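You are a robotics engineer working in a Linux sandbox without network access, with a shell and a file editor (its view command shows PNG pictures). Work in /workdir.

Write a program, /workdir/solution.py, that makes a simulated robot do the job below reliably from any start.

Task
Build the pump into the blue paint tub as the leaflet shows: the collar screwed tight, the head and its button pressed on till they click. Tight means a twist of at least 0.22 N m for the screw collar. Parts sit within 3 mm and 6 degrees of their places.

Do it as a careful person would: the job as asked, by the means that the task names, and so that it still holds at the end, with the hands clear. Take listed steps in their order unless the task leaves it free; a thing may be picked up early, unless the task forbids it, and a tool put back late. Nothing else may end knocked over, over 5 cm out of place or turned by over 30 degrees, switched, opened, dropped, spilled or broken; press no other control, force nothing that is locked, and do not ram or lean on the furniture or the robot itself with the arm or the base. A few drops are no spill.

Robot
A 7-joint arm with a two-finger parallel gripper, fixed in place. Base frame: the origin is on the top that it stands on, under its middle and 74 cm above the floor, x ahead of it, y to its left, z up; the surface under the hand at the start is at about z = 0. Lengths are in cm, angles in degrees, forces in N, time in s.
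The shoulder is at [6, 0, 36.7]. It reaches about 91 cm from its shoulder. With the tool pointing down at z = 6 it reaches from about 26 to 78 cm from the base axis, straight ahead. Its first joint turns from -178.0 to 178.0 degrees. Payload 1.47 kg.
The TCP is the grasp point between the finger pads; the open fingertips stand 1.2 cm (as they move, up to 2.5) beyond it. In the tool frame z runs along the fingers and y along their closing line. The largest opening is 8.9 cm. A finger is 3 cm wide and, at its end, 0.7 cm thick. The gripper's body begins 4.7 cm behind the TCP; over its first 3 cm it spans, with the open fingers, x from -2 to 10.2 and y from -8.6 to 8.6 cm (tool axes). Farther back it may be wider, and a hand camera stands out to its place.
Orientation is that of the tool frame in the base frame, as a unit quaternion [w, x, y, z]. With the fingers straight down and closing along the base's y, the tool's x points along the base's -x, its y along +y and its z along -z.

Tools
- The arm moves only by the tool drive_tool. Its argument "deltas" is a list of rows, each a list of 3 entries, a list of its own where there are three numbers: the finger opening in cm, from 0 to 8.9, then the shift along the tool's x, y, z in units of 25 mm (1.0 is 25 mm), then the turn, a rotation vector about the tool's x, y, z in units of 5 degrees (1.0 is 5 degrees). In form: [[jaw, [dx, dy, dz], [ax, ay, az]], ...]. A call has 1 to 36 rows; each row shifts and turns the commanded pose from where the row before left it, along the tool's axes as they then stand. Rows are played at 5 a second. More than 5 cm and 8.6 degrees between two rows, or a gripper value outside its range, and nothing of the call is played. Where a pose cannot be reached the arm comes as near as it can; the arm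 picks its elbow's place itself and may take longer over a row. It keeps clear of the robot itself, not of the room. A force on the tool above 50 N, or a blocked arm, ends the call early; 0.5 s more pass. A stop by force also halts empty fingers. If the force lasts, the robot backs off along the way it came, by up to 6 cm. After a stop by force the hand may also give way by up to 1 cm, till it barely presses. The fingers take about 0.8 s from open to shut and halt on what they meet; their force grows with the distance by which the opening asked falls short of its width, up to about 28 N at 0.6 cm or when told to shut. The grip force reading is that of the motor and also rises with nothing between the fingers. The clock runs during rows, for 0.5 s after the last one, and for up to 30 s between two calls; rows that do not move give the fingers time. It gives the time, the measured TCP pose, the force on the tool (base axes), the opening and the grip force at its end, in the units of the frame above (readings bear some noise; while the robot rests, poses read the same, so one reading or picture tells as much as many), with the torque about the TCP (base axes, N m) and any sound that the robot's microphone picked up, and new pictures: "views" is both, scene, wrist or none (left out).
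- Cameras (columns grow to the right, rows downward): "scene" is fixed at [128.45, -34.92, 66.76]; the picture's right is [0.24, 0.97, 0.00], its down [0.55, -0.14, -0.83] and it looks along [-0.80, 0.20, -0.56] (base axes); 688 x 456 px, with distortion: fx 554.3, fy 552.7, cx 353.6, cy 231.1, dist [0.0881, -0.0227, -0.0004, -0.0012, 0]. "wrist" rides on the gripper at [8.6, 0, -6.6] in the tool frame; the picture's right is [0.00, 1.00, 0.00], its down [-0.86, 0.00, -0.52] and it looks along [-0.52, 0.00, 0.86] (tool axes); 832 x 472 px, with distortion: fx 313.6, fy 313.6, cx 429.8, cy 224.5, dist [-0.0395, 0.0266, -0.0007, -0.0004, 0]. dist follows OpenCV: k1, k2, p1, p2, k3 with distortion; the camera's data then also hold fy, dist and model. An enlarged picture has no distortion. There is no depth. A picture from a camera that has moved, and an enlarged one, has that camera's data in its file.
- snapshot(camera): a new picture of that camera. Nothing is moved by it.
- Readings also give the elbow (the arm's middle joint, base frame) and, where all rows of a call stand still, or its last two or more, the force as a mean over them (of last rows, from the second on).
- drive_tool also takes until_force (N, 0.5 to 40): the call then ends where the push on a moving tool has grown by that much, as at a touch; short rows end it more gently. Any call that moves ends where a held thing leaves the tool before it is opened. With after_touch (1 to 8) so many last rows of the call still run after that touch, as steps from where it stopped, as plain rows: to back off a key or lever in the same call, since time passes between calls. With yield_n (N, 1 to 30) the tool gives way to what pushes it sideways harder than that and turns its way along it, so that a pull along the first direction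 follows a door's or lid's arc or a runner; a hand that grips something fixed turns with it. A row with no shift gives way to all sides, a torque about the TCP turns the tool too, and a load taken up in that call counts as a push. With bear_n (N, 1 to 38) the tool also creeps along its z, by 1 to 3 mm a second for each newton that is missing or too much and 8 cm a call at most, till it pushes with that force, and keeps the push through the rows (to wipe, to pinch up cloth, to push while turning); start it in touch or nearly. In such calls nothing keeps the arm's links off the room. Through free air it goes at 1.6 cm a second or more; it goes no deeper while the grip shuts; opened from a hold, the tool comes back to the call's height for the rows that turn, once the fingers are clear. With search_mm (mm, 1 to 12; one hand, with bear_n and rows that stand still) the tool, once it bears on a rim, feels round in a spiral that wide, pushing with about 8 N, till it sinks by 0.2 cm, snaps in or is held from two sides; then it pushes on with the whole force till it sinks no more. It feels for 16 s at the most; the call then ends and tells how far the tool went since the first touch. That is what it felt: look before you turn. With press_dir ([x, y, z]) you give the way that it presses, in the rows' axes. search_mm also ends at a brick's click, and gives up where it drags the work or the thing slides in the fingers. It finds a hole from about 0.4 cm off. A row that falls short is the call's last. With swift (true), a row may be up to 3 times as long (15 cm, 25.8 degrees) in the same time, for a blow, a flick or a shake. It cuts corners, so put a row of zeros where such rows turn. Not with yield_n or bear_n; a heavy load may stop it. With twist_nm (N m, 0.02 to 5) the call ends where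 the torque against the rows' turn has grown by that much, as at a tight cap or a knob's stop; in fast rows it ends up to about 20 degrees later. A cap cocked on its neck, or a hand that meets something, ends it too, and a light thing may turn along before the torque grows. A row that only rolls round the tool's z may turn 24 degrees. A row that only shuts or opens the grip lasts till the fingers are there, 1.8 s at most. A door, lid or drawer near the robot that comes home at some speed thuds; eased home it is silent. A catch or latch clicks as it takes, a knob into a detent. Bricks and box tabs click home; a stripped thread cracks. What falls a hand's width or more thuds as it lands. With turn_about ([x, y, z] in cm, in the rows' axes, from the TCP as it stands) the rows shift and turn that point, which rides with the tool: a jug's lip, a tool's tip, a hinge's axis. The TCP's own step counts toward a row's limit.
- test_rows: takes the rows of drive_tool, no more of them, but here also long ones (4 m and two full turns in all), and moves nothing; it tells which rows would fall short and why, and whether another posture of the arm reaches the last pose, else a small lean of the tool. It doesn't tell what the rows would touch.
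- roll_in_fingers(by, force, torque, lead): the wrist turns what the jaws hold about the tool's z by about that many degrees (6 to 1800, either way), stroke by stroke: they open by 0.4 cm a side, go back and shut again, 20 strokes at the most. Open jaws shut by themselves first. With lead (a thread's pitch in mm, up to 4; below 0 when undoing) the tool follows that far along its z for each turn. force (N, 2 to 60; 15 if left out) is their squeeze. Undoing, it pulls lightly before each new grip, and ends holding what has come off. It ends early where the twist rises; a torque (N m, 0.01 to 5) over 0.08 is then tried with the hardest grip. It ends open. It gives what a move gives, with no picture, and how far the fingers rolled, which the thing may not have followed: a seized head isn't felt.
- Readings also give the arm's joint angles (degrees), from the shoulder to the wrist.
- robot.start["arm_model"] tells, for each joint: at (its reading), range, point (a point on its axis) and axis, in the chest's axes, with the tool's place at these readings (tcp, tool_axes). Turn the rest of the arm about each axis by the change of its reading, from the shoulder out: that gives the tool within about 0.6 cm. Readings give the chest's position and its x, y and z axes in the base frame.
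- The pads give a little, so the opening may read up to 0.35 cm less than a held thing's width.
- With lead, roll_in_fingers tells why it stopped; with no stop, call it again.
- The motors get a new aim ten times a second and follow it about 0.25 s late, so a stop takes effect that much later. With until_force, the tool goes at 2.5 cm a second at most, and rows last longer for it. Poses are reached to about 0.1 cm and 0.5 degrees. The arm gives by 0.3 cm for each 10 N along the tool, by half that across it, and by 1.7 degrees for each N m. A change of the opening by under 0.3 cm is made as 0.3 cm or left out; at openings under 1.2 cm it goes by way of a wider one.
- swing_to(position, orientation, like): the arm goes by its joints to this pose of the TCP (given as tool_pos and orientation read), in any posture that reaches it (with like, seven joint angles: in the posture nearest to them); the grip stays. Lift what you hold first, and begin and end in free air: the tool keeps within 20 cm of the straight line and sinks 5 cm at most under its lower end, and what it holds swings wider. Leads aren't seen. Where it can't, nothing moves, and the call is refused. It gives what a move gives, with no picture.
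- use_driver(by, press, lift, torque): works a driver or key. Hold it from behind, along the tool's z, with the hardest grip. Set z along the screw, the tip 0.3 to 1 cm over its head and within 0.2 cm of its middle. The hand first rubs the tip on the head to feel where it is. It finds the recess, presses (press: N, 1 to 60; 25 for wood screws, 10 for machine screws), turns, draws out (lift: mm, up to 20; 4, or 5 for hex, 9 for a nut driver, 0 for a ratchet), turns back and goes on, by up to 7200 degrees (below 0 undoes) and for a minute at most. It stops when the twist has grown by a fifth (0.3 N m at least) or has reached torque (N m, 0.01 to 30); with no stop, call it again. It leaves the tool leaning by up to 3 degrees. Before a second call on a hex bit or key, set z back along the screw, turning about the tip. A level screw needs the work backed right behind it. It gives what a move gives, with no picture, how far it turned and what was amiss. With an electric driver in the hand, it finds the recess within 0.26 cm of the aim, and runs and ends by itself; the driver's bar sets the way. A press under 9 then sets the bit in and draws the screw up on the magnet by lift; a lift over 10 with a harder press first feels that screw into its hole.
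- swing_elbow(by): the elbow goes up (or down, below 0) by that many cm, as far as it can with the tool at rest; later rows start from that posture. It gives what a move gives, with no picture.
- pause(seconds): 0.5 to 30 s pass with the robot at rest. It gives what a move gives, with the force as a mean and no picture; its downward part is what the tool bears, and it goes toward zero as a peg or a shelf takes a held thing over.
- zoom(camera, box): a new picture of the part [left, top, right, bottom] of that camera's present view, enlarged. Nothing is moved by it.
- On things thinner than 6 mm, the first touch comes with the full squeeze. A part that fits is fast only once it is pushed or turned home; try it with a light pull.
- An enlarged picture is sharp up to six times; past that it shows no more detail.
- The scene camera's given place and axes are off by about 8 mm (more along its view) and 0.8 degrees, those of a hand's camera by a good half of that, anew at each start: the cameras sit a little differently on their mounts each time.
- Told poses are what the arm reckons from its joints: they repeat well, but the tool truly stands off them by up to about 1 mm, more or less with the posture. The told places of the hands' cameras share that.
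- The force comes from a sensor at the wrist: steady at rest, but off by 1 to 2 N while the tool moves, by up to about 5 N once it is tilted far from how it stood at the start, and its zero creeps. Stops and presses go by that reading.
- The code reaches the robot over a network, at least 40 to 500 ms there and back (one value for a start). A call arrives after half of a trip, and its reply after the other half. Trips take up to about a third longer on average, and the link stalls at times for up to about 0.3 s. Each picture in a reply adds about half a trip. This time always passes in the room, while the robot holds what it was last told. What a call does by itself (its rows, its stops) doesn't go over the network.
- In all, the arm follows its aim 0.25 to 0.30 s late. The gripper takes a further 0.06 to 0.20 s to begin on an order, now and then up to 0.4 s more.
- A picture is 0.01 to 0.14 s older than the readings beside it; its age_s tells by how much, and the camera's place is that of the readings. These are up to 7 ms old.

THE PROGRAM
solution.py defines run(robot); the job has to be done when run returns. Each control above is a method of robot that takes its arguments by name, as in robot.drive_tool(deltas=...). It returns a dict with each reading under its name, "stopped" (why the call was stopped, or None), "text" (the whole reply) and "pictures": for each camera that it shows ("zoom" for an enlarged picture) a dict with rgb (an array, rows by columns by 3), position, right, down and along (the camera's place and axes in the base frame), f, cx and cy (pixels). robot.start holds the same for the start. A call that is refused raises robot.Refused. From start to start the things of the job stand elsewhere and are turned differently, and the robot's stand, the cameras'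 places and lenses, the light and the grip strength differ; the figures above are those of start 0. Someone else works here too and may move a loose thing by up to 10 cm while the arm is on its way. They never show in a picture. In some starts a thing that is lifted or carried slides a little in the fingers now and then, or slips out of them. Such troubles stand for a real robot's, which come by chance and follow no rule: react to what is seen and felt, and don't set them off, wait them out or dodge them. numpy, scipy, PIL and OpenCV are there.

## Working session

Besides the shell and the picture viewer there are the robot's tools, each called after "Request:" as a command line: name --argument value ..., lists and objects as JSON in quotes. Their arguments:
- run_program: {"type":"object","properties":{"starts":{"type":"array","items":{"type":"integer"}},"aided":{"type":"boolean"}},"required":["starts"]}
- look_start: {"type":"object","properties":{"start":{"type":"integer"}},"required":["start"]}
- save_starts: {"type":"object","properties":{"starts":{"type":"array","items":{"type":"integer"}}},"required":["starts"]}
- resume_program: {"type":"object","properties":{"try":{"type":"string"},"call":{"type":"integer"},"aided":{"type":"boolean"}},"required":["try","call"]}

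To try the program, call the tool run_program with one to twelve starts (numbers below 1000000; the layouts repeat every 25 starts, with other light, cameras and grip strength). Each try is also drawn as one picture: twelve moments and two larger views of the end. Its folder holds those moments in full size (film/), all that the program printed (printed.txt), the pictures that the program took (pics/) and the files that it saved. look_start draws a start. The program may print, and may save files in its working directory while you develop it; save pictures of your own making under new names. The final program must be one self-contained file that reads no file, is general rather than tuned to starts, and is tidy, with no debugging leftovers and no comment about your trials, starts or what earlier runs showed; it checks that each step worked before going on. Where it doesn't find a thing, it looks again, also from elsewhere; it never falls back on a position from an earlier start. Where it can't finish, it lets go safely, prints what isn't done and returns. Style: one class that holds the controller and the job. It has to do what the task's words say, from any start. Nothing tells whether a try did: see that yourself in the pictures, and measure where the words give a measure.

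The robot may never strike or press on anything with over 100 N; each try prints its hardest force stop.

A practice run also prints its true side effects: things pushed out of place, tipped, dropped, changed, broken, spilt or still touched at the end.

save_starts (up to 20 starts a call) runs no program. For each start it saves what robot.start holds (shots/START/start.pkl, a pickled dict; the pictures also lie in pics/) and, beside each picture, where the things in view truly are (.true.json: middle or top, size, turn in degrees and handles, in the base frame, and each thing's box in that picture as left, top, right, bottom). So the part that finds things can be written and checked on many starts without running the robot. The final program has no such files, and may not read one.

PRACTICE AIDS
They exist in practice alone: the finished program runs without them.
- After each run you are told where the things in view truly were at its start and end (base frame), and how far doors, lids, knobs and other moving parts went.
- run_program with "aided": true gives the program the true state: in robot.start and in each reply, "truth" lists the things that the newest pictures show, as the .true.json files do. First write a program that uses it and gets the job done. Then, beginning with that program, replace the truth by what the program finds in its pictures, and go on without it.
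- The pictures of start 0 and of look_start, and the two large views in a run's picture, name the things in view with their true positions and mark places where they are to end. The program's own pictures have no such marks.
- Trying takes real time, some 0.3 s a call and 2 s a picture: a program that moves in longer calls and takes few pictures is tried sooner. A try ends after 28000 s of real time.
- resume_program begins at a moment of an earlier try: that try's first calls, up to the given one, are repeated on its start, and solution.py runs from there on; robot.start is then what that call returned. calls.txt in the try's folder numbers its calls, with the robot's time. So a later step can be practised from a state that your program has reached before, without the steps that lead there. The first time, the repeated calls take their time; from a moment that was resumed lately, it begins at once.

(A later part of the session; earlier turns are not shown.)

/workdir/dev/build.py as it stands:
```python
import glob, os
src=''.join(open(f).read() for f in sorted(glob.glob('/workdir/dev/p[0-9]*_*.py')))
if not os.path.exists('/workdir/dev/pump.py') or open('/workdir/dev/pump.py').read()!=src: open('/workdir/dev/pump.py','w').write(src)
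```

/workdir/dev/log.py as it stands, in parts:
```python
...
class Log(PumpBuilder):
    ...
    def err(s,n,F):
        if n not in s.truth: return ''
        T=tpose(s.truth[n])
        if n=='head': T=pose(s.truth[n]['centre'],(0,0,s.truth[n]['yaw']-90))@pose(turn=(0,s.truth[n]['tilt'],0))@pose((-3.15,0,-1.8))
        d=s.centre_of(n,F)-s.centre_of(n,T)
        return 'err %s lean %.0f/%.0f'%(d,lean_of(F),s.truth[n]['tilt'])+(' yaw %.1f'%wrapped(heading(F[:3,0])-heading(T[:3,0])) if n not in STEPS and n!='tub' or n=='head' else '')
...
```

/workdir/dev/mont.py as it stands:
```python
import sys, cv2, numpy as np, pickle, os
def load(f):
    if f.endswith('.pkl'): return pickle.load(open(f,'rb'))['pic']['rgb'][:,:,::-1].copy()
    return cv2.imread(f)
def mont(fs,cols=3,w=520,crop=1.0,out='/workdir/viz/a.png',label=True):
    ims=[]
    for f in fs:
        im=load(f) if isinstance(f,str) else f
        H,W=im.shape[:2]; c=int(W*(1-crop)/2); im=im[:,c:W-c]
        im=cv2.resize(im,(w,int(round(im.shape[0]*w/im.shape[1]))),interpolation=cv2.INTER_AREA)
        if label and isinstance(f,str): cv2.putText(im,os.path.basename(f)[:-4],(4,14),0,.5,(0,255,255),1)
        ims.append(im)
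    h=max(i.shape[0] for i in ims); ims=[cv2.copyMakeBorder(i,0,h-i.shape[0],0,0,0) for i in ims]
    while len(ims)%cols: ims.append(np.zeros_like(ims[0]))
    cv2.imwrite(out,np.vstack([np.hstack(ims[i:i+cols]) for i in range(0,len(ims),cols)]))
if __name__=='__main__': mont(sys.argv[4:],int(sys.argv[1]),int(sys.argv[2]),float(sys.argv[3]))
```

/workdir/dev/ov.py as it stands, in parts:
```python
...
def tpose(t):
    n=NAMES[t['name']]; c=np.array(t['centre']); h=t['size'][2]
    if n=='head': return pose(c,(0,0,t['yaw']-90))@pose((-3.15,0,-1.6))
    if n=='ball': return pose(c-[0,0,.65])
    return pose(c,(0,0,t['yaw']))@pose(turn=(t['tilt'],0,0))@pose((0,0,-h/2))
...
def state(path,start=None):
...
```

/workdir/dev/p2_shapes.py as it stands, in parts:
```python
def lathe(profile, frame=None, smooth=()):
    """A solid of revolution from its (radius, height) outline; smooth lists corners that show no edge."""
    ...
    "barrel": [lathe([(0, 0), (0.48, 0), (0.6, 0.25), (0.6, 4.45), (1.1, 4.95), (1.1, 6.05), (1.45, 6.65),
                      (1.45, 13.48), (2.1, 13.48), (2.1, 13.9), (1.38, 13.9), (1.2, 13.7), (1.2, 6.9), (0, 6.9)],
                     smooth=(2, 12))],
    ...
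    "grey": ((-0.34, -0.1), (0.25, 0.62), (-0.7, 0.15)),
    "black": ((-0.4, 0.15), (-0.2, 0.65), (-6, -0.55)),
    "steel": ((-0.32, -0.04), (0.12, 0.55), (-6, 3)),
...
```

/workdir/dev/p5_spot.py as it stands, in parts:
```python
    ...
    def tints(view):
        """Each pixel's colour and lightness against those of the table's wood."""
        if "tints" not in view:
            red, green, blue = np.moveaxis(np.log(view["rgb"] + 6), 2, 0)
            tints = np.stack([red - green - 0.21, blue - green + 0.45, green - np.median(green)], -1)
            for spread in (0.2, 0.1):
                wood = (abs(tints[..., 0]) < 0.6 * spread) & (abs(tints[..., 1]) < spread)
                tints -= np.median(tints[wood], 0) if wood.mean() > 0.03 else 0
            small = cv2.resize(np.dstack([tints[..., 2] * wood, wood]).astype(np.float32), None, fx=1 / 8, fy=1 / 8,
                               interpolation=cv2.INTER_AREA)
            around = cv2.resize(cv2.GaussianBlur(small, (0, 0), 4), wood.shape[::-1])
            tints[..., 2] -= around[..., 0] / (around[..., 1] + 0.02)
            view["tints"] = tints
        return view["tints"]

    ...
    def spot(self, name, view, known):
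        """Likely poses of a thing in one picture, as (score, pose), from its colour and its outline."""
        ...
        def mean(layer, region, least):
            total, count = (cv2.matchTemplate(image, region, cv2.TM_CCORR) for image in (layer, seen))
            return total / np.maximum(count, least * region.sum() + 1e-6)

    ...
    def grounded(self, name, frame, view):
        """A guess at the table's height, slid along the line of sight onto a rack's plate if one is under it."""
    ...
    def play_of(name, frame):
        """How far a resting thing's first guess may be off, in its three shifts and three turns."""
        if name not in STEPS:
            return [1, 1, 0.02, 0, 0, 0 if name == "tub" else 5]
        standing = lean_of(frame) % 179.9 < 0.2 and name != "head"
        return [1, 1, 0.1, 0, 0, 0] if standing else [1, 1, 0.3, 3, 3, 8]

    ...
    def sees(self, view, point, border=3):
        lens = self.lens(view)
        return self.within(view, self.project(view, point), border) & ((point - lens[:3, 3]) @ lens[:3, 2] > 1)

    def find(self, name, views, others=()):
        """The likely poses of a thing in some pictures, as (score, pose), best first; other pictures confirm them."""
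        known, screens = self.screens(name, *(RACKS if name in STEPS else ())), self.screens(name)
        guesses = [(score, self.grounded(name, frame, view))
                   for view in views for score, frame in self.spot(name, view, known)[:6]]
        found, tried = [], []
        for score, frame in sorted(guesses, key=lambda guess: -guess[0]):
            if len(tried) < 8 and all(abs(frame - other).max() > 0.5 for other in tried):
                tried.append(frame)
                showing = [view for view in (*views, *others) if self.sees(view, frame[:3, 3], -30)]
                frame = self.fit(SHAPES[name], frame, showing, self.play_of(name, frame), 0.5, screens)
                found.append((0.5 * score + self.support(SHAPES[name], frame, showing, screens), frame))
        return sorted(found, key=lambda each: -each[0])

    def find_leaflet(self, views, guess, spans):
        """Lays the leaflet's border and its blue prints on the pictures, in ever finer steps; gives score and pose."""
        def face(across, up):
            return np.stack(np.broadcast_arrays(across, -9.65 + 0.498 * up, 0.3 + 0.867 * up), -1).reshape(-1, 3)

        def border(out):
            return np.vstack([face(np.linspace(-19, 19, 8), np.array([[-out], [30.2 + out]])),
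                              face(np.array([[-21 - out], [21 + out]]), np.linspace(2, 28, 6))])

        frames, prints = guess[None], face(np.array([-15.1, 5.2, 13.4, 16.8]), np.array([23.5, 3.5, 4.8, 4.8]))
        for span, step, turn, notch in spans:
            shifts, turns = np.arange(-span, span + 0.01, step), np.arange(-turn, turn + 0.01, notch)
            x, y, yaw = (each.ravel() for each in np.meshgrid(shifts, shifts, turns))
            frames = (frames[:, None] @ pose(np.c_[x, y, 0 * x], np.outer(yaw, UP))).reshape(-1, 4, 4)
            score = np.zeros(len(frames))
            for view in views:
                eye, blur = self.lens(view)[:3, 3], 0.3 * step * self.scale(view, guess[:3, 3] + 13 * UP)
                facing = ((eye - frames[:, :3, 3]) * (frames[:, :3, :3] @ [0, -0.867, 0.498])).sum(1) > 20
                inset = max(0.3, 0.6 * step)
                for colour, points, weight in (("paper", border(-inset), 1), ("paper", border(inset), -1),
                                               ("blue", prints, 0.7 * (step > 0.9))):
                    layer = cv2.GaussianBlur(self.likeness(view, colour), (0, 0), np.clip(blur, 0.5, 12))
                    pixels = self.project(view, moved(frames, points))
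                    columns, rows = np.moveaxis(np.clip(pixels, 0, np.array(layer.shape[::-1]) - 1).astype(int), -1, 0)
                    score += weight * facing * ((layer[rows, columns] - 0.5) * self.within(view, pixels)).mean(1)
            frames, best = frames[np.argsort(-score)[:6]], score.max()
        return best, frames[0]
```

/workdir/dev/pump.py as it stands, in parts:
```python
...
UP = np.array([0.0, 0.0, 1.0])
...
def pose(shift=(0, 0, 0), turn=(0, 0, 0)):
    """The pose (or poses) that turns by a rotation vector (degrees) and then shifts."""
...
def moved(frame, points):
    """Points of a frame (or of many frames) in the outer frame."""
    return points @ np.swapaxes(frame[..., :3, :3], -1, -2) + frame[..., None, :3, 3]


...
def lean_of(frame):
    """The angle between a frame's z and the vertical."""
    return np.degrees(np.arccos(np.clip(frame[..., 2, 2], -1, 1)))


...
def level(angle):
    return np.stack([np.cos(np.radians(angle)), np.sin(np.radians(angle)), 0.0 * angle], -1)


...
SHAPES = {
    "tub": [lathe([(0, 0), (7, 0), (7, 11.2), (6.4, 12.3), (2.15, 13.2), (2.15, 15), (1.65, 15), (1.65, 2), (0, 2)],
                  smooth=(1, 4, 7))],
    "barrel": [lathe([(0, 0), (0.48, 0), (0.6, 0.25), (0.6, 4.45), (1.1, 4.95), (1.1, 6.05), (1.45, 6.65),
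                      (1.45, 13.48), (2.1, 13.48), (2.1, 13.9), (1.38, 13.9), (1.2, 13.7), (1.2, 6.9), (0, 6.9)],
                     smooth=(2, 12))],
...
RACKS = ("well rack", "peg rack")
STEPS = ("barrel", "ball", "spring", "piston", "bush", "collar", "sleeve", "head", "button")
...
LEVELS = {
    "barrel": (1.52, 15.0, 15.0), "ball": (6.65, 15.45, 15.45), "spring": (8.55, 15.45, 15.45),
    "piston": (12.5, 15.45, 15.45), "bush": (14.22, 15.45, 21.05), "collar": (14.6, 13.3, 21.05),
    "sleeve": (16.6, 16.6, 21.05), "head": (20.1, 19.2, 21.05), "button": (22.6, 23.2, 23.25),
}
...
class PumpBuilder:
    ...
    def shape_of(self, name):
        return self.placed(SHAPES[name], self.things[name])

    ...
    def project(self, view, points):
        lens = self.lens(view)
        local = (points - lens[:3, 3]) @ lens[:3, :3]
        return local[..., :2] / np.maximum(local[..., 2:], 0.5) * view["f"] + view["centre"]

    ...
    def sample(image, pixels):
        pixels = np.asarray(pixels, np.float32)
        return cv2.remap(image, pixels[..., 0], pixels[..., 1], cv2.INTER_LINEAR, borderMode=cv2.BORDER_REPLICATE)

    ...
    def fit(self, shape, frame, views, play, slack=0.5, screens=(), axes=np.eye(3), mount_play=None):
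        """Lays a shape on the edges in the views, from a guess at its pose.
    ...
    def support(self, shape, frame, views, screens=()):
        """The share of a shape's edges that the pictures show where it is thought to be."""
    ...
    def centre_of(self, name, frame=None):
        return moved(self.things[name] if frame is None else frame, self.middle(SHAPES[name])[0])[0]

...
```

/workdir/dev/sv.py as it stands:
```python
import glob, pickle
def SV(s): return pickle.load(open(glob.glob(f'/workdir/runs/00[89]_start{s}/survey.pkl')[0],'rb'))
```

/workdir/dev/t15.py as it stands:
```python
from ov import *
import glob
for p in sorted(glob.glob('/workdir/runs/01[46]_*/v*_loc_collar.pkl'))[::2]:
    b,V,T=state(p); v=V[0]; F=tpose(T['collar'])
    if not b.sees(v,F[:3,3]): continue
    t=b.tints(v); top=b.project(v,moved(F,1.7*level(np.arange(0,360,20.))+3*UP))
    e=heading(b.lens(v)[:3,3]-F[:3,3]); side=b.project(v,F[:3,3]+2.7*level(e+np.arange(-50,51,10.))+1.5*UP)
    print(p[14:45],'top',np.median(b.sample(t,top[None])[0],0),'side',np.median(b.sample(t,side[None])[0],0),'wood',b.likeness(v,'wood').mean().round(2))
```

View /workdir/viz/a.png

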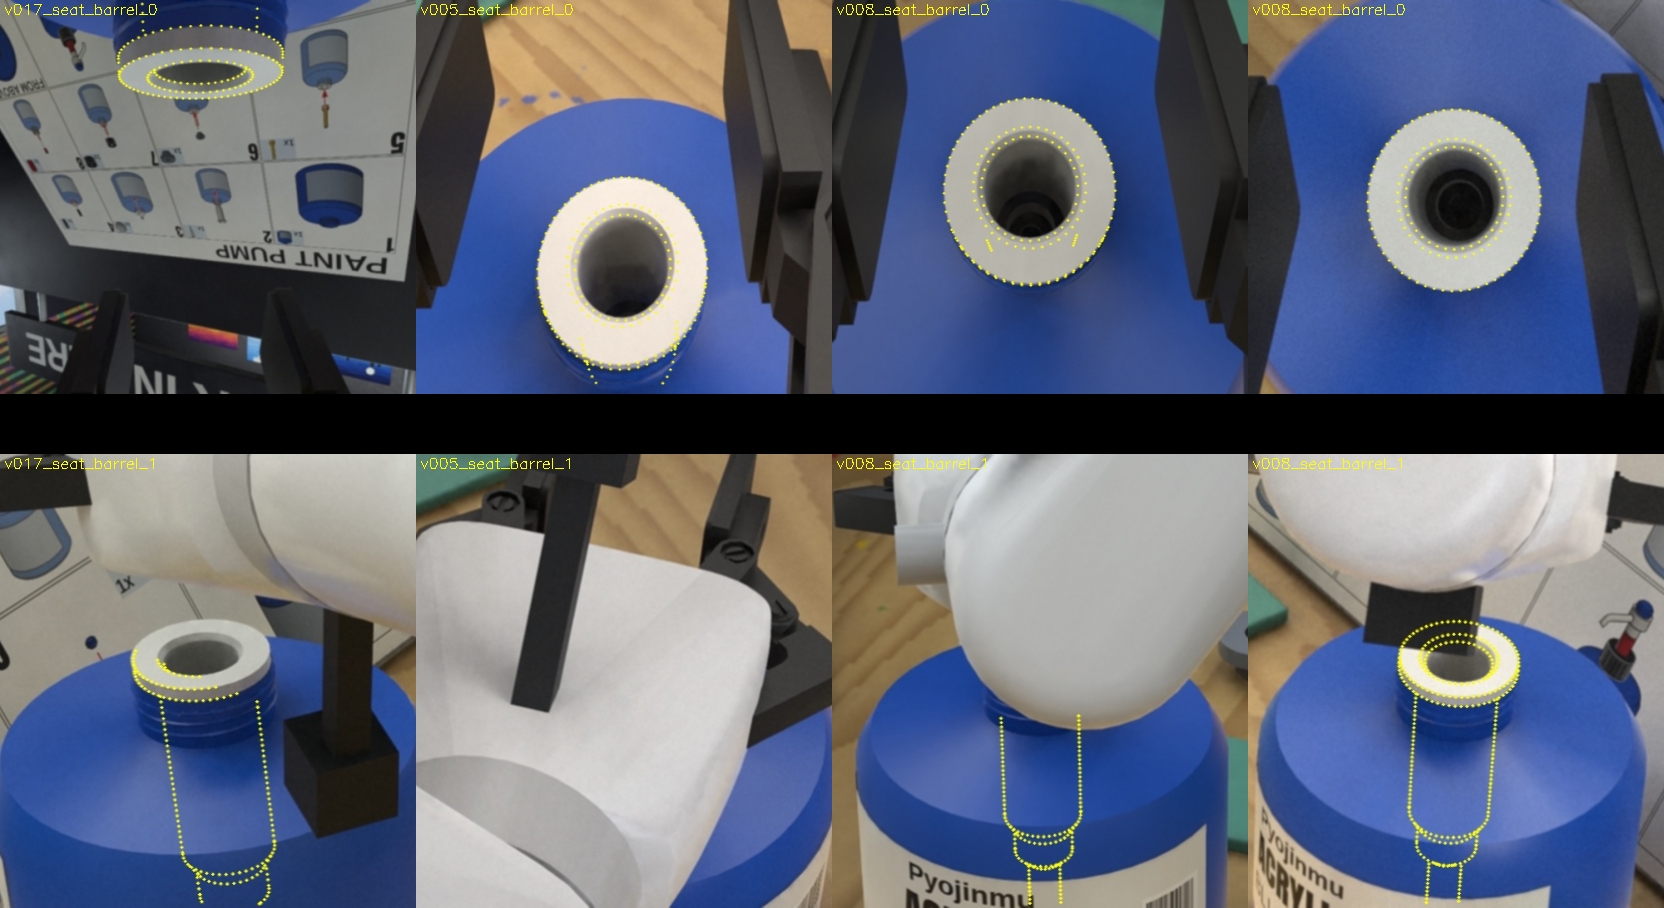

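```bash
cd /workdir/dev; python3 - <<'E'
import re
p='p5_spot.py'; s=open(p).read()
s=s.replace("""                tints -= np.median(tints[wood], 0) if wood.mean() > 0.03 else 0
""","""                tints -= np.median(tints[wood], 0) if wood.mean() > 0.03 else 0
            wood &= tints[..., 2] > -0.6
""")
open(p,'w').write(s)
E
cat > t16.py <<'E'
from ov import *
import glob
for p in sorted(glob.glob('/workdir/runs/016_*/v*_bore.pkl')):
    b,V,T=state(p); v=V[0]
    sh=[lathe([(0,13.48),(2.1,13.48),(2.1,13.9),(0,13.9)])]
    F=b.fit(sh,b.things['barrel'],[v],[.2,.2,.05,0,0,0],.3)
    r=np.arange(.9,2.3,.025)
    prof=b.sample(v['tone'],b.project(v,moved(F,r[:,None,None]*level(np.arange(0,360,5.))+13.9*UP))).mean(2).mean(1)
    g=np.gradient(prof); pk=[i for i in range(1,len(r)-1) if abs(g[i])>1.5 and abs(g[i])>=abs(g[i-1]) and abs(g[i])>abs(g[i+1])]
    print(p[14:40],[(round(r[i],3),round(float(g[i]),1)) for i in pk], 'sup absent',[round(b.support(SHAPES[n],b.fit(SHAPES[n],pose(F[:3,3]*[1,1,0]+LEVELS[n][0]*UP),[v],[.2,.2,.3,3,3,0],.4),[v]),2) for n in('ball','spring')])
for p in sorted(glob.glob('/workdir/runs/016_*/v*_seat_ball.pkl')):
    b,V,T=state(p); v=V[0]; F=b.things['barrel']
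    print(p[14:40],[round(b.support(SHAPES[n],b.fit(SHAPES[n],pose(F[:3,3]*[1,1,0]+LEVELS[n][0]*UP),[v],[.2,.2,.3,3,3,0],.4),[v]),2) for n in('ball','spring')])
E
OMP_NUM_THREADS=1 python3 t15.py;  OMP_NUM_THREADS=1 python3 t16.py; cd ..; python3 dev/mont.py 4 416 0.45 runs/016_start{0,1,5,10}/v*_bore_0.jpg runs/016_start{0,1,5,10}/v*_seat_ball_0.jpg runs/016_start{0,1,5,10}/v*_seat_spring_0.jpg
```

```text
014_start14/v022_loc_collar.pkl top [-0.2   0.37 -0.72] side [-0.    0.04 -1.47] wood 0.87
016_start0/v041_loc_collar.pkl top [-0.17  0.35 -0.61] side [ 0.04 -0.05 -1.31] wood 0.82
016_start0/v043_loc_collar.pkl top [-0.19  0.43 -0.94] side [ 0.02  0.02 -1.15] wood 0.87
016_start0/v046_loc_collar.pkl top [-0.18  0.36 -0.67] side [ 0.04 -0.05 -1.21] wood 0.79
016_start0/v048_loc_collar.pkl top [-0.2   0.44 -1.02] side [ 0.02  0.03 -1.14] wood 0.87
016_start1/v023_loc_collar.pkl top [-0.21  0.44 -0.9 ] side [-0.    0.03 -1.13] wood 0.82
016_start10/v027_loc_collar.pkl top [-0.18  0.38 -0.68] side [ 0.03  0.02 -1.17] wood 0.62
016_start10/v029_loc_collar.pkl top [-0.17  0.34 -0.59] side [ 0.01 -0.04 -1.15] wood 0.67
016_start10/v033_loc_collar.pkl top [-0.18  0.36 -0.69] side [ 0.02  0.   -1.17] wood 0.6
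016_start10/v035_loc_collar.pkl top [-0.17  0.35 -0.59] side [ 0.03 -0.02 -1.16] wood 0.66
016_start10/v039_loc_collar.pkl top [-0.18  0.37 -0.67] side [ 0.01  0.02 -1.16] wood 0.6
016_start10/v041_loc_collar.pkl top [-0.18  0.33 -0.6 ] side [ 0.03 -0.   -1.14] wood 0.67
016_start5/v033_loc_collar.pkl top [-0.17  0.36 -0.63] side [ 0.05 -0.06 -1.44] wood 0.83
016_start5/v035_loc_collar.pkl top [-0.17  0.36 -0.63] side [ 0.03 -0.02 -1.13] wood 0.83
016_start5/v037_loc_collar.pkl top [-0.17  0.35 -0.67] side [ 0.03 -0.03 -1.18] wood 0.76
016_start0/v018_bore.pkl [(np.float64(1.0), 9.5), (np.float64(1.125), 28.9), (np.float64(1.3), 16.8), (np.float64(2.1), -52.2)] sup absent [0.33, 0.59]
016_start1/v006_bore.pkl [(np.float64(1.025), 11.3), (np.float64(1.125), 33.3), (np.float64(1.3), 16.5), (np.float64(2.1), -66.4), (np.float64(2.175), 4.6)] sup absent [0.34, 0.49]
016_start10/v009_bore.pkl [(np.float64(0.95), 7.7), (np.float64(1.025), 8.6), (np.float64(1.125), 29.4), (np.float64(1.3), 15.4), (np.float64(2.1), -58.3), (np.float64(2.175), 2.4)] sup absent [0.48, 0.67]
016_start5/v009_bore.pkl [(np.float64(1.0), 10.2), (np.float64(1.125), 31.8), (np.float64(1.3), 17.9), (np.float64(2.1), -62.8)] sup absent [0.27, 0.56]
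016_start0/v026_seat_ball. [0.86, 0.63]
016_start1/v010_seat_ball. [0.86, 0.46]
016_start10/v013_seat_ball [0.86, 0.73]
016_start5/v013_seat_ball. [0.86, 0.48]
```

View /workdir/viz/a.png

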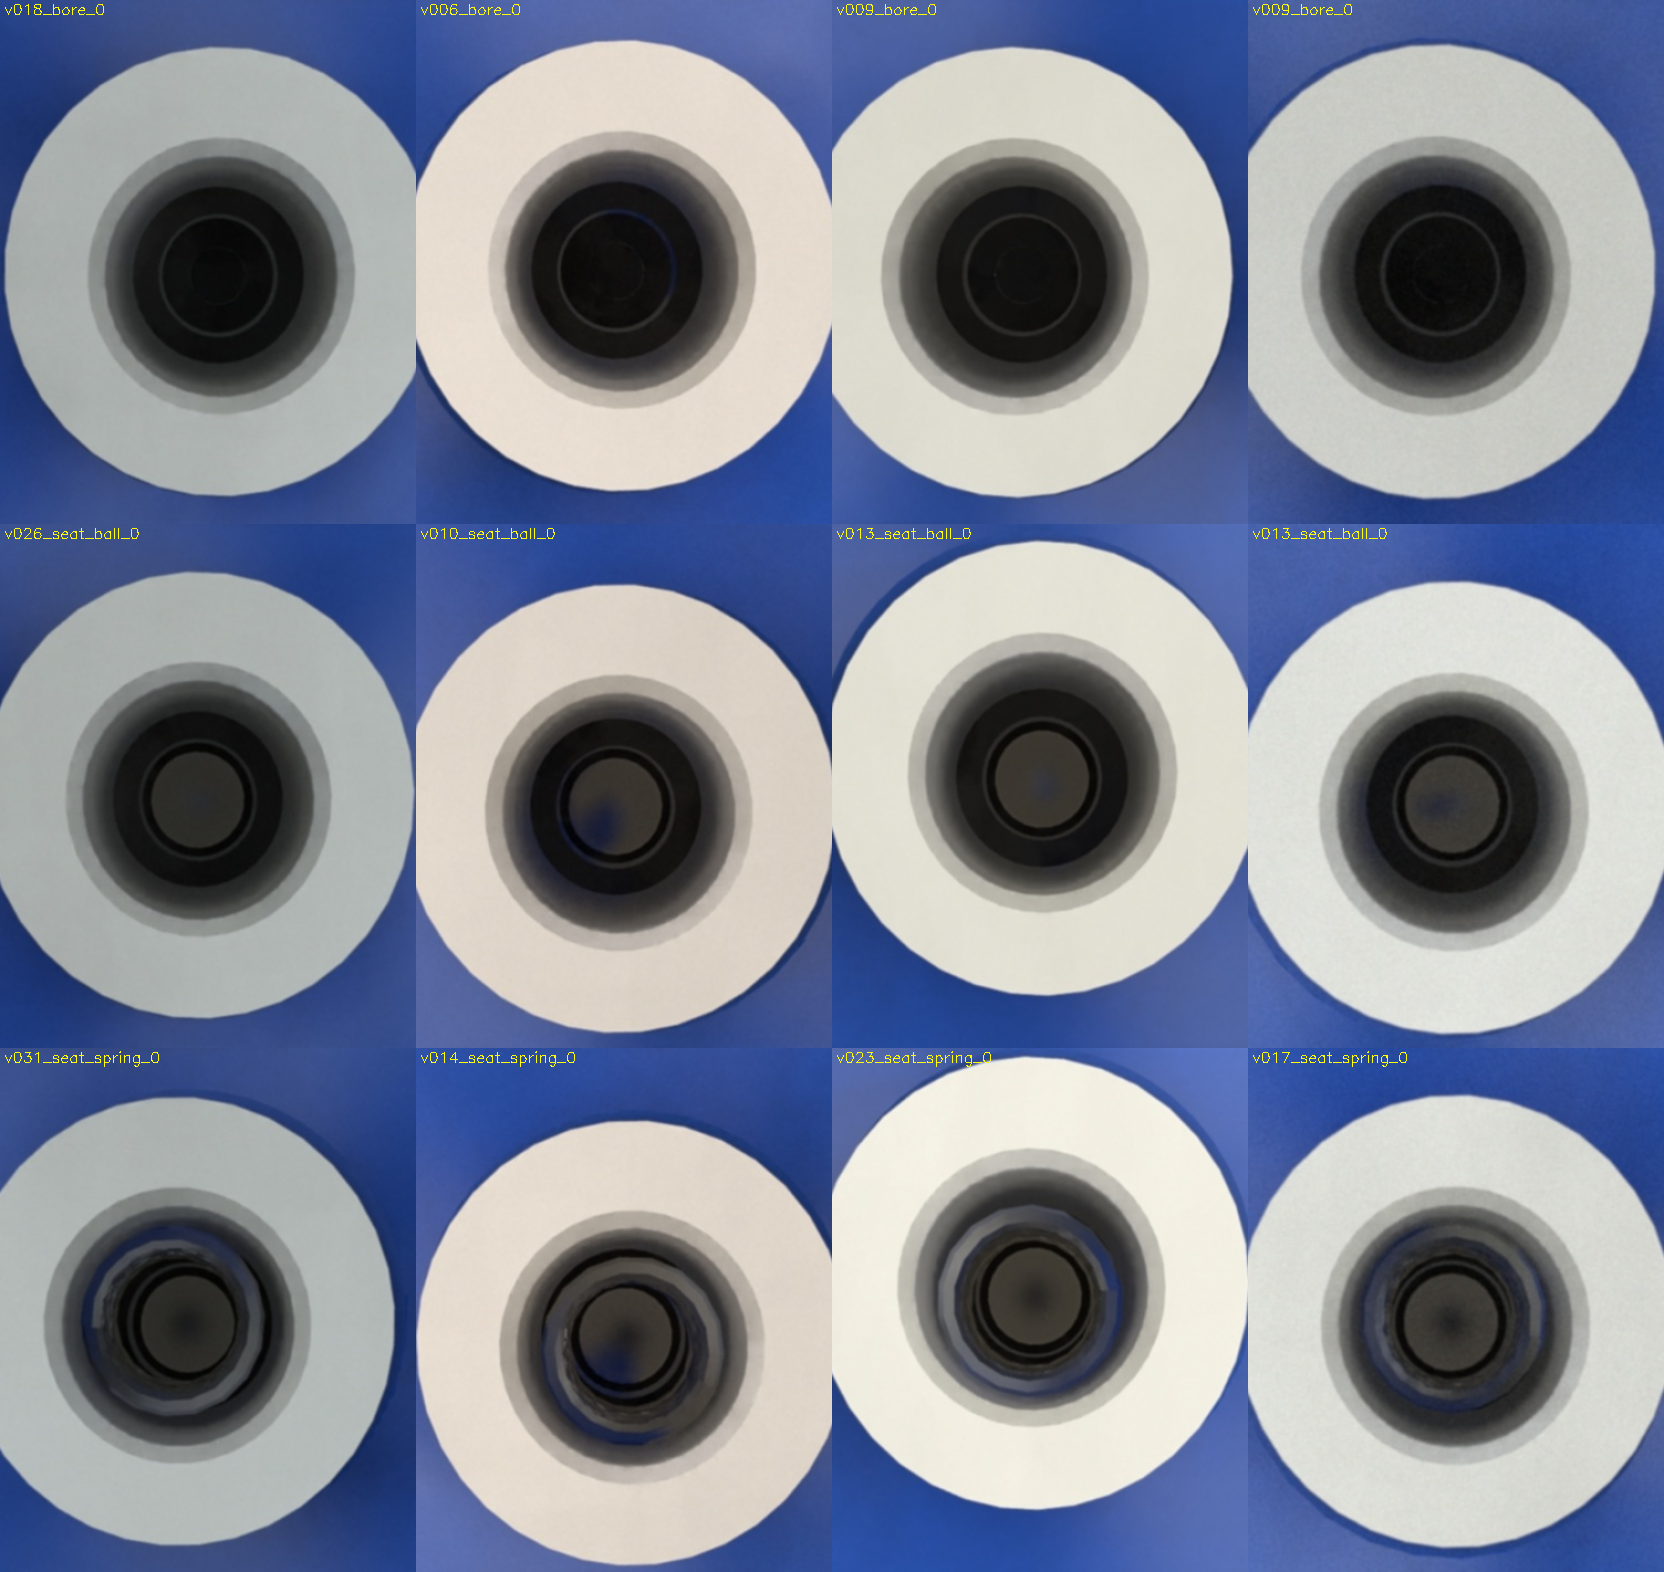

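```bash
cd /workdir/dev; python3 - <<'E'
p='p2_shapes.py'; s=open(p).read()
s=s.replace("(1.38, 13.9), (1.2, 13.7), (1.2, 6.9), (0, 6.9)]","(1.3, 13.9), (1.14, 13.7), (1.14, 7), (0, 7)]")
s=s.replace('"black": ((-0.4, 0.15), (-0.2, 0.65), (-6, -0.55))','"black": ((-0.4, 0.15), (-0.2, 0.65), (-6, -0.47))')
open(p,'w').write(s)
E
cat > t16.py <<'E'
from ov import *
import glob
for k in ('bore','seat_ball','seat_spring'):
  for p in sorted(glob.glob(f'/workdir/runs/01[46]_*/v*_{k}.pkl')):
    b,V,T=state(p); v=V[0]
    F=b.fit(SHAPES['barrel'],b.things['barrel'],[v],[.2,.2,.05,0,0,0],.3,b.shape_of('tub'))
    def light(r,z): return b.sample(v['rgb'],b.project(v,F[:3,3]*[1,1,0]+np.array(r)[:,None,None]*level(np.arange(0,360,10.))+z*UP)).mean(2)
    fl=light([1.7],15.45).mean()
    print(p[14:44],'sup %.2f'%b.support(SHAPES['barrel'],F,[v],b.shape_of('tub')),'flange %.0f'%fl,'disc %.2f'%(light([.3,.4,.5],7.3).mean()/fl),'ledge %.2f'%(light([.95,1.0,1.05],8.55).mean()/fl),'ledge max %.2f'%(light([.9,.95,1.0,1.05,1.1],8.55).max(0).mean()/fl))
E
OMP_NUM_THREADS=1 python3 t16.py
```

```text
016_start0/v018_bore.pkl sup 0.97 flange 178 disc 0.07 ledge 0.13 ledge max 0.20
016_start1/v006_bore.pkl sup 0.97 flange 220 disc 0.07 ledge 0.09 ledge max 0.11
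016_start10/v009_bore.pkl sup 0.97 flange 200 disc 0.06 ledge 0.09 ledge max 0.13
016_start5/v009_bore.pkl sup 0.97 flange 215 disc 0.08 ledge 0.13 ledge max 0.20
014_start14/v008_seat_ball.pkl sup 0.97 flange 197 disc 0.25 ledge 0.07 ledge max 0.08
016_start0/v026_seat_ball.pkl sup 0.97 flange 176 disc 0.25 ledge 0.09 ledge max 0.13
016_start1/v010_seat_ball.pkl sup 0.97 flange 211 disc 0.23 ledge 0.08 ledge max 0.09
016_start10/v013_seat_ball.pkl sup 0.97 flange 222 disc 0.25 ledge 0.10 ledge max 0.15
016_start5/v013_seat_ball.pkl sup 0.97 flange 222 disc 0.24 ledge 0.10 ledge max 0.14
014_start14/v013_seat_spring.p sup 0.97 flange 203 disc 0.24 ledge 0.26 ledge max 0.33
016_start0/v031_seat_spring.pk sup 0.97 flange 182 disc 0.23 ledge 0.23 ledge max 0.35
016_start1/v014_seat_spring.pk sup 0.97 flange 216 disc 0.23 ledge 0.23 ledge max 0.34
016_start10/v017_seat_spring.p sup 0.97 flange 217 disc 0.26 ledge 0.24 ledge max 0.29
016_start5/v023_seat_spring.pk sup 0.97 flange 236 disc 0.24 ledge 0.25 ledge max 0.37
```

```bash
cd /workdir/runs; grep -A40 "seated collar" 016_start5/printed.txt | grep -v REFUSED | cut -c1-420 | head -30; grep -n "roll_in" 016_start1/calls.txt; sed -n 1,3p 016_start1/calls.txt; grep -h -i "roll_in_fingers\|rolled" 01[0-3]_start14/printed.txt | cut -c1-300 | head -12
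```

```text
[456|608|791] seated collar 0.93 [ 0.01 -0.02 14.65] err [-0.08 -0.08  0.05] lean 0/0
   rolled 180.0 None [30.05, 31.5, 17.78] []
   rolled 180.0 None [30.04, 31.47, 17.68] []
   STOPPED roll_in_fingers the arm has no room for the strokes
   rolled 0.0 the arm has no room for the strokes [30.14, 31.5, 17.7] ['stopped: the arm has no room for the strokes']
   tw -0.03/0   tw -0.04/6   tw -0.05/12   tw -0.05/12   tw -0.06/12   tw -0.06/12   tw -0.05/12   tw 0.03/12   tw 0.03/12   tw 0.03/13   tw 0.02/12   tw 0.03/12   tw 0.02/12   tw 0.01/12   tw 0.01/12   tw 0.00/12   tw 0.01/12   tw 0.01/12   tw 0.02/12   tw 0.01/11   tw 0.01/11   tw 0.00/11   tw -0.01/11   tw 0.00/11   tw 0.00/11   tw -0.02/11   tw -0.02/11   tw -0.03/11   tw -0.04/11   tw -0.05/10   tw -0.05/11   tw
collar: no clear way for the arm
collar: no clear way for the arm
collar: no clear way for the arm
Traceback (most recent call last):
  File "/workdir/dev/log.py", line 78, in run
    try: b.build(); print(b.stamp(),'DONE')
         ~~~~~~~^^
  File "/workdir/dev/pump.py", line 1472, in build
    raise Setback(f"the {name} is not built in")
pump.Setback: the collar is not built in
292:292 432.3 s roll_in_fingers
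296:296 453.3 s roll_in_fingers
300:300 474.2 s roll_in_fingers
304:304 495.4 s roll_in_fingers
306:306 514.5 s roll_in_fingers
310:310 529.9 s roll_in_fingers
1 0.2 s zoom
2 2.8 s swing_to
3 4.9 s swing_to
roll t 203.4 p [37.79, 16.4, 17.76] F [0.2, 0.2, 0.0] T [-0.03, 0.03, -0.01] w 6.7 0.1 stop None ['mean force: [0.31, 0.22, -0.08]', 'fingers rolled: 180.0', 'strokes: 3']
roll t 221.3 p [37.84, 16.41, 17.55] F [0.2, 0.2, -0.1] T [-0.03, 0.03, 0.0] w 6.7 0.0 stop None ['mean force: [0.12, 0.2, -0.03]', 'fingers rolled: 180.0', 'strokes: 3']
roll t 239.0 p [37.79, 16.34, 17.38] F [0.5, -0.1, -0.4] T [0.03, 0.07, 0.0] w 6.7 0.1 stop None ['mean force: [0.38, 0.04, -0.47]', 'fingers rolled: 180.0', 'strokes: 3']
roll t 256.9 p [37.81, 16.33, 17.16] F [0.0, 0.0, -0.3] T [0.0, 0.0, -0.01] w 6.73 0.1 stop None ['mean force: [-0.09, -0.04, -0.34]', 'fingers rolled: 180.0', 'strokes: 3']
roll t 275.7 p [37.78, 16.35, 17.02] F [0.1, 0.2, 0.2] T [-0.04, 0.02, 0.0] w 6.81 0.0 stop None ['mean force: [0.3, 0.0, 0.06]', 'fingers rolled: 180.0', 'strokes: 3']
roll t 288.2 p [37.77, 16.43, 17.05] F [0.1, 0.3, 0.1] T [-0.03, 0.01, -0.01] w 6.77 0.0 stop the twist at the wrist rose to the torque asked for ['mean force: [-0.07, 0.4, 0.03]', 'fingers rolled: 9.0', 'strokes: 2', 'stopped: the twist at the wrist rose to the torque asked for']
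roll t 300.3 p [37.77, 16.48, 17.09] F [0.6, -0.2, -0.3] T [0.03, 0.08, -0.01] w 6.77 0.1 stop the twist at the wrist rose to the torque asked for ['mean force: [0.46, 0.06, -0.3]', 'fingers rolled: 1.0', 'strokes: 2', 'stopped: the twist at the wrist rose to the torque asked for']
roll t 312.7 p [37.71, 16.47, 17.07] F [-0.1, 0.4, -0.2] T [-0.05, -0.02, -0.01] w 6.7 0.1 stop the twist at the wrist rose to the torque asked for ['mean force: [-0.27, 0.37, -0.11]', 'fingers rolled: 1.0', 'strokes: 2', 'stopped: the twist at the wrist rose to the torque asked for']
```

```bash
cd /workdir/runs; sed -n 452,478p 016_start5/calls.txt | tr '\n' ';'; echo; sed -n 284,314p 016_start1/calls.txt | tr '\n' ';'; ls 016_start5/film; python3 - <<'E'
import pickle
s=pickle.load(open('/workdir/shots/5/start.pkl','rb')); print(s.keys()); print(s['text'][:1500])
E
grep -n "roll_in" -B12 -A12 ../dev/e[34].py ../dev/aid.py | head -90
```

```text
452 604.5 s drive_tool;453 605.7 s drive_tool;454 608.0 s drive_tool;455 608.1 s zoom;456 608.3 s zoom;457 609.5 s drive_tool;458 610.5 s swing_to;459 611.7 s pause;460 612.6 s drive_tool;461 613.5 s drive_tool;462 614.3 s drive_tool;463 617.4 s drive_tool;464 618.2 s drive_tool;465 619.1 s drive_tool;466 627.6 s roll_in_fingers;467 634.2 s drive_tool;468 635.1 s drive_tool;469 636.0 s drive_tool;470 644.5 s roll_in_fingers;471 649.7 s drive_tool;472 650.6 s drive_tool;473 651.4 s drive_tool;474 671.7 s roll_in_fingers;475 673.1 s drive_tool;476 673.9 s drive_tool;477 674.9 s drive_tool;478 676.0 s pause;
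284 404.7 s pause;285 405.7 s drive_tool;286 406.8 s drive_tool;287 407.8 s drive_tool;288 411.1 s drive_tool;289 412.1 s drive_tool;290 413.2 s drive_tool;291 414.3 s drive_tool;292 432.3 s roll_in_fingers;293 433.4 s drive_tool;294 434.4 s drive_tool;295 435.4 s drive_tool;296 453.3 s roll_in_fingers;297 454.3 s drive_tool;298 455.3 s drive_tool;299 456.4 s drive_tool;300 474.2 s roll_in_fingers;301 475.2 s drive_tool;302 476.3 s drive_tool;303 477.3 s drive_tool;304 495.4 s roll_in_fingers;305 496.6 s drive_tool;306 514.5 s roll_in_fingers;307 515.7 s drive_tool;308 516.7 s drive_tool;309 518.0 s drive_tool;310 529.9 s roll_in_fingers;311 531.0 s drive_tool;312 532.0 s drive_tool;313 533.1 s drive_tool;314 534.4 s pause;00_0s.png
01_26s.png
02_75s.png
03_99s.png
04_142s.png
05_180s.png
06_250s.png
07_312s.png
08_433s.png
09_536s.png
10_707s.png
11_782s.png
dict_keys(['stopped', 'text', 'time_s', 'tool_pos', 'orientation', 'force', 'torque', 'gripper_width', 'finger_force', 'joint angles', 'elbow', 'chest position', 'chest axes', 'pictures', 'arm_model'])
time_s: 0.0
tool_pos: [5.12, 46.54, 36.61]
orientation: [0.0, -0.001, 1.0, 0.0]
force: [0.0, 0.0, 0.0]
torque: [0.0, 0.0, 0.0]
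gripper_width: 8.89
finger_force: 0.1
joint angles: [82.7, -2.1, 8.3, 112.9, 0.3, 69.2, -89.2]
elbow: [5.8, 4.19, 66.21]
chest position: [0.01, 0.0, 36.69]
chest axes: [[1.0, 0.0, 0.0], [0.0, 1.0, 0.0], [0.0, 0.0, 1.0]]
```

```bash
cd /workdir/dev; python3 - <<'E'
p='p5_spot.py'; s=open(p).read()
a=s.index('    def find(self, name'); b=s.index('    def find_leaflet')
s=s[:a]+'''    def find(self, name, views, hints=()):
        """The likely poses of a thing in some pictures, as (score, pose), best first; hints are poses to try too."""
        known, screens = self.screens(name, *(RACKS if name in STEPS else ())), self.screens(name)
        guesses = [(score, self.grounded(name, frame, view))
                   for view in views for score, frame in self.spot(name, view, known)[:6]]
        found, tried = [], []
        for score, frame in sorted(guesses + [(0.5, hint) for hint in hints], key=lambda guess: -guess[0]):
            if len(tried) < 8 and all(abs(frame - other).max() > 0.3 for other in tried):
                tried.append(frame)
                showing = [view for view in views if self.sees(view, frame[:3, 3], -30)]
                frame = self.fit(SHAPES[name], frame, showing, self.play_of(name, frame), 0.6, screens)
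                found.append((0.5 * score + self.support(SHAPES[name], frame, showing, screens), frame))
        return sorted(found, key=lambda each: -each[0])

    def pin_down(self, name, frame, view, others):
        """Lays a resting part on a close view, with its depth from other views too; gives its pose and support."""
        shape, screens, play = SHAPES[name], self.screens(name), self.play_of(name, frame)
        best = None, -1.0
        for views in ([view], [view, *others], [view, *others]):
            frame = self.fit(shape, frame, views, play, 0.5, screens)
            near = self.fit(shape, frame, [view], np.minimum(play, [0.2, 0.2, 0.02, 0.3, 0.3, 1]), 0.2, screens)
            shown = self.support(shape, near, [view], screens)
            if shown > best[1] - 0.08:
                best = near, shown
        return best

'''+s[b:]
open(p,'w').write(s)
E
cat > t17.py <<'E'
from ov import *
import glob,sys
from log import Log
for run in sys.argv[1:]:
  _,OV,_=state(glob.glob(f'/workdir/runs/{run}/v*_survey.pkl')[0])
  for p in sorted(glob.glob(f'/workdir/runs/{run}/v*_loc_*.pkl')):
    n=p.split('loc_')[1][:-4]; b,V,T=state(p); b.truth=T; v=V[0]
    if not b.sees(v,np.array(T[n]['centre'])): continue
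    t=time.time(); g=b.find(n,OV); c=b.centre_of(n,tpose(T[n]))
    hints=[f for s,f in g if np.linalg.norm(b.centre_of(n,f)-c)<3][:1]; t=time.time()
    f=b.find(n,[v],hints); oth=[o for o in OV if b.sees(o,c)] if hints else []
    r=[(s-b.support(SHAPES[n],F,[v],b.screens(n)),*b.pin_down(n,F,v,oth)) for s,F in f[:2]]
    r.sort(key=lambda x:-x[0]-x[2])
    print(run[4:],p.split('/')[-1][:-4],['%.2f+%.2f@%.0f'%(x[0],x[2],lean_of(x[1])) for x in r],Log.err(b,n,r[0][1]) if r else '','%.1fs'%(time.time()-t),flush=True)
E
(OMP_NUM_THREADS=1 python3 t17.py 016_start0 016_start1 > /tmp/a.txt 2>&1 &  OMP_NUM_THREADS=1 python3 t17.py 016_start5 016_start10 > /tmp/b.txt 2>&1; wait); cat /tmp/a.txt /tmp/b.txt
```

```text
start0 v002_loc_barrel ['0.35+0.87@89', '0.25+0.87@89'] err [0.06 0.05 0.01] lean 89/89 1.1s
start0 v003_loc_barrel ['0.25+0.71@90', '0.33+0.62@91'] err [0.06 0.02 0.21] lean 90/89 1.0s
start0 v004_loc_barrel ['0.36+0.87@89', '0.25+0.87@89'] err [0.07 0.04 0.02] lean 89/89 0.9s
start0 v006_loc_barrel ['0.34+0.87@89', '0.25+0.88@89'] err [0.07 0.04 0.01] lean 89/89 1.0s
start0 v007_loc_barrel ['0.36+0.88@89', '0.25+0.88@89'] err [0.03 0.05 0.04] lean 89/89 1.1s
start0 v009_loc_barrel ['0.36+0.87@89', '0.25+0.87@89'] err [0.04 0.05 0.01] lean 89/89 1.1s
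start0 v011_loc_barrel ['0.35+0.86@89', '0.25+0.86@89'] err [0.07 0.05 0.02] lean 89/89 1.0s
start0 v012_loc_barrel ['0.36+0.88@89', '0.25+0.88@89'] err [0.04 0.05 0.02] lean 89/89 1.0s
start0 v014_loc_barrel ['0.36+0.87@89', '0.25+0.87@89'] err [0.04 0.04 0.03] lean 89/89 1.1s
start0 v019_loc_ball ['0.28+0.78@0', '0.25+0.78@0'] err [ 0.09 -0.05 -0.13] lean 0/0 0.6s
start0 v020_loc_ball ['0.28+0.79@0', '0.25+0.78@0'] err [ 0.09 -0.03 -0.09] lean 0/0 0.7s
start0 v023_loc_ball ['0.27+0.77@0', '0.25+0.76@0'] err [ 0.09 -0.02 -0.06] lean 0/0 0.7s
start0 v027_loc_spring ['0.29+0.80@90', '0.29+0.76@88'] err [-0.04 -0.1  -0.18] lean 90/90 0.8s
start0 v028_loc_spring ['0.30+0.83@87', '0.30+0.82@89'] err [0.02 0.   0.  ] lean 87/90 0.9s
start0 v032_loc_piston ['0.47+0.83@0', '0.45+0.46@92'] err [ 0.2  -0.15 -0.25] lean 0/0 1.0s
start0 v036_loc_bush ['0.34+0.94@0', '0.31+0.31@49'] err [0.1  0.08 0.2 ] lean 0/0 1.0s
start0 v040_loc_collar ['0.45+0.92@0', '0.45+0.58@180'] err [ 0.02 -0.02 -0.03] lean 0/0 1.0s
start0 v041_loc_collar ['0.45+0.91@0', '0.45+0.61@180'] err [ 0.04 -0.01 -0.01] lean 0/0 1.0s
start0 v043_loc_collar ['0.46+0.89@0', '0.25+0.89@0'] err [ 0.13  0.02 -0.03] lean 0/0 1.0s
start0 v045_loc_collar ['0.45+0.92@0', '0.45+0.60@180'] err [ 0.02 -0.03 -0.06] lean 0/0 1.0s
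start0 v046_loc_collar ['0.46+0.92@0', '0.46+0.63@180'] err [-0.01 -0.01 -0.07] lean 0/0 1.0s
start0 v048_loc_collar ['0.47+0.89@0', '0.47+0.61@180'] err [ 0.09  0.03 -0.02] lean 0/0 1.0s
start0 v050_loc_collar ['0.46+0.92@0', '0.46+0.60@180'] err [ 0.01 -0.02 -0.05] lean 0/0 1.0s
start0 v055_loc_sleeve ['0.46+0.95@0', '0.44+0.32@83'] err [ 0.04 -0.06  0.01] lean 0/0 0.8s
start0 v059_loc_head ['0.45+0.89@3', '0.25+0.89@3'] err [ 0.12 -0.    0.04] lean 3/3 yaw 0.5 1.7s
start0 v063_loc_button ['0.46+0.86@0', '0.47+0.62@180'] err [ 0.1   0.01 -0.02] lean 0/0 0.6s
start0 v065_loc_button ['0.47+0.79@0', '0.47+0.60@180'] err [ 0.21 -0.03 -0.17] lean 0/0 0.7s
start0 v067_loc_button ['0.47+0.80@0', '0.47+0.62@180'] err [ 0.21 -0.01 -0.11] lean 0/0 0.7s
start0 v069_loc_button ['0.47+0.81@0', '0.47+0.60@180'] err [ 0.19 -0.   -0.14] lean 0/0 0.6s
start0 v071_loc_button ['0.47+0.82@0', '0.47+0.61@180'] err [ 0.22 -0.03 -0.13] lean 0/0 0.6s
start1 v002_loc_barrel ['0.41+0.88@85', '0.40+0.88@85'] err [0.12 0.08 0.04] lean 85/85 1.0s
start1 v007_loc_ball ['0.29+0.81@0'] err [0.17 0.07 0.02] lean 0/0 0.3s
start1 v011_loc_spring ['0.38+0.77@0', '0.31+0.46@90'] err [0.14 0.06 0.04] lean 0/0 0.8s
start1 v015_loc_piston ['0.46+0.88@0', '0.45+0.47@91'] err [ 0.15 -0.14  0.03] lean 0/0 0.8s
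start1 v019_loc_bush ['0.38+0.95@0', '0.36+0.31@45'] err [0.08 0.01 0.06] lean 0/0 1.0s
start1 v023_loc_collar ['0.47+0.86@0', '0.47+0.57@180'] err [ 0.16 -0.01  0.05] lean 0/0 0.9s
start1 v028_loc_sleeve ['0.46+0.95@0', '0.44+0.35@82'] err [0.11 0.03 0.03] lean 0/0 0.7s
start1 v032_loc_head ['0.43+0.88@3', '0.42+0.25@92'] err [ 0.16 -0.04  0.  ] lean 3/3 yaw 0.3 1.8s
start1 v036_loc_button ['0.46+0.86@0', '0.47+0.66@180'] err [ 0.15 -0.05 -0.01] lean 0/0 0.6s
start5 v002_loc_barrel ['0.38+0.86@85', '0.25+0.86@85'] err [-0.06 -0.06  0.01] lean 85/85 1.3s
start5 v004_loc_barrel ['0.39+0.88@84', '0.29+0.26@85'] err [-0.09 -0.07  0.05] lean 84/85 1.1s
start5 v010_loc_ball ['0.29+0.83@0'] err [-0.11 -0.04 -0.02] lean 0/0 0.3s
start5 v014_loc_spring ['0.44+0.80@0', '0.41+0.54@91'] err [-0.09 -0.05  0.05] lean 0/0 0.7s
start5 v016_loc_spring ['0.33+0.64@91', '0.33+0.64@90'] err [-0.54  0.02 -0.64] lean 91/90 0.6s
start5 v020_loc_spring ['0.46+0.77@0', '0.42+0.63@90'] err [-0.13 -0.16 -0.06] lean 0/180 0.8s
start5 v024_loc_piston ['0.49+0.94@0', '0.45+0.45@91'] err [-0.11 -0.14  0.  ] lean 0/0 1.0s
start5 v028_loc_bush ['0.35+0.94@0', '0.35+0.28@180'] err [-0.1  -0.12  0.05] lean 0/0 1.0s
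start5 v032_loc_collar ['0.45+0.90@0', '0.45+0.60@180'] err [-0.09 -0.08  0.09] lean 0/0 1.0s
start5 v033_loc_collar ['0.45+0.91@0', '0.45+0.62@180'] err [-0.07 -0.06  0.09] lean 0/0 1.1s
start5 v035_loc_collar ['0.45+0.89@0', '0.45+0.61@180'] err [-0.08 -0.07  0.09] lean 0/0 1.1s
start5 v036_loc_collar ['0.45+0.90@0', '0.45+0.62@180'] err [-0.11 -0.1   0.09] lean 0/0 1.0s
start5 v037_loc_collar ['0.48+0.89@0', '0.48+0.61@180'] err [-0.07 -0.04  0.09] lean 0/0 1.1s
start10 v002_loc_barrel ['0.25+0.84@79', '0.42+0.39@82'] err [0.22 0.04 0.17] lean 79/80 1.3s
start10 v003_loc_barrel ['0.41+0.84@80', '0.25+0.83@80'] err [0.21 0.01 0.09] lean 80/80 1.3s
start10 v004_loc_barrel ['0.40+0.76@79', '0.25+0.77@79'] err [0.19 0.   0.17] lean 79/80 1.3s
start10 v005_loc_barrel ['0.40+0.78@79'] err [0.21 0.02 0.13] lean 79/80 0.7s
start10 v010_loc_ball ['0.29+0.81@0'] err [0.12 0.02 0.08] lean 0/0 0.3s
start10 v014_loc_spring ['0.43+0.79@0', '0.41+0.64@96'] err [ 0.39  0.26 -0.22] lean 0/0 0.8s
start10 v018_loc_piston ['0.45+0.69@0', '0.44+0.50@92'] err [ 0.13 -0.11  0.21] lean 0/0 0.8s
start10 v022_loc_bush ['0.32+0.94@0', '0.29+0.32@49'] err [0.22 0.08 0.09] lean 0/0 0.8s
start10 v026_loc_collar ['0.43+0.93@0', '0.43+0.61@180'] err [0.16 0.01 0.11] lean 0/0 0.9s
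start10 v027_loc_collar ['0.47+0.92@0', '0.47+0.63@180'] err [0.11 0.04 0.08] lean 0/0 0.9s
start10 v029_loc_collar ['0.45+0.91@0', '0.45+0.50@180'] err [0.12 0.03 0.08] lean 0/0 0.9s
start10 v030_loc_collar ['0.47+0.92@0', '0.47+0.63@180'] err [0.07 0.01 0.07] lean 0/0 0.9s
start10 v032_loc_collar ['0.45+0.92@0', '0.45+0.58@180'] err [0.15 0.02 0.08] lean 0/0 0.9s
start10 v033_loc_collar ['0.47+0.92@0', '0.47+0.61@180'] err [-0.05 -0.02 -0.08] lean 0/0 0.9s
start10 v035_loc_collar ['0.46+0.91@0', '0.46+0.58@180'] err [0.13 0.02 0.1 ] lean 0/0 0.8s
start10 v036_loc_collar ['0.47+0.90@0', '0.47+0.63@180'] err [-0.02 -0.03 -0.09] lean 0/0 0.9s
start10 v038_loc_collar ['0.46+0.93@0', '0.46+0.62@180'] err [0.14 0.02 0.1 ] lean 0/0 0.8s
start10 v039_loc_collar ['0.46+0.83@0', '0.46+0.61@180'] err [-0.04 -0.01 -0.11] lean 0/0 0.9s
start10 v041_loc_collar ['0.45+0.91@0', '0.45+0.61@180'] err [0.12 0.02 0.09] lean 0/0 0.9s
```

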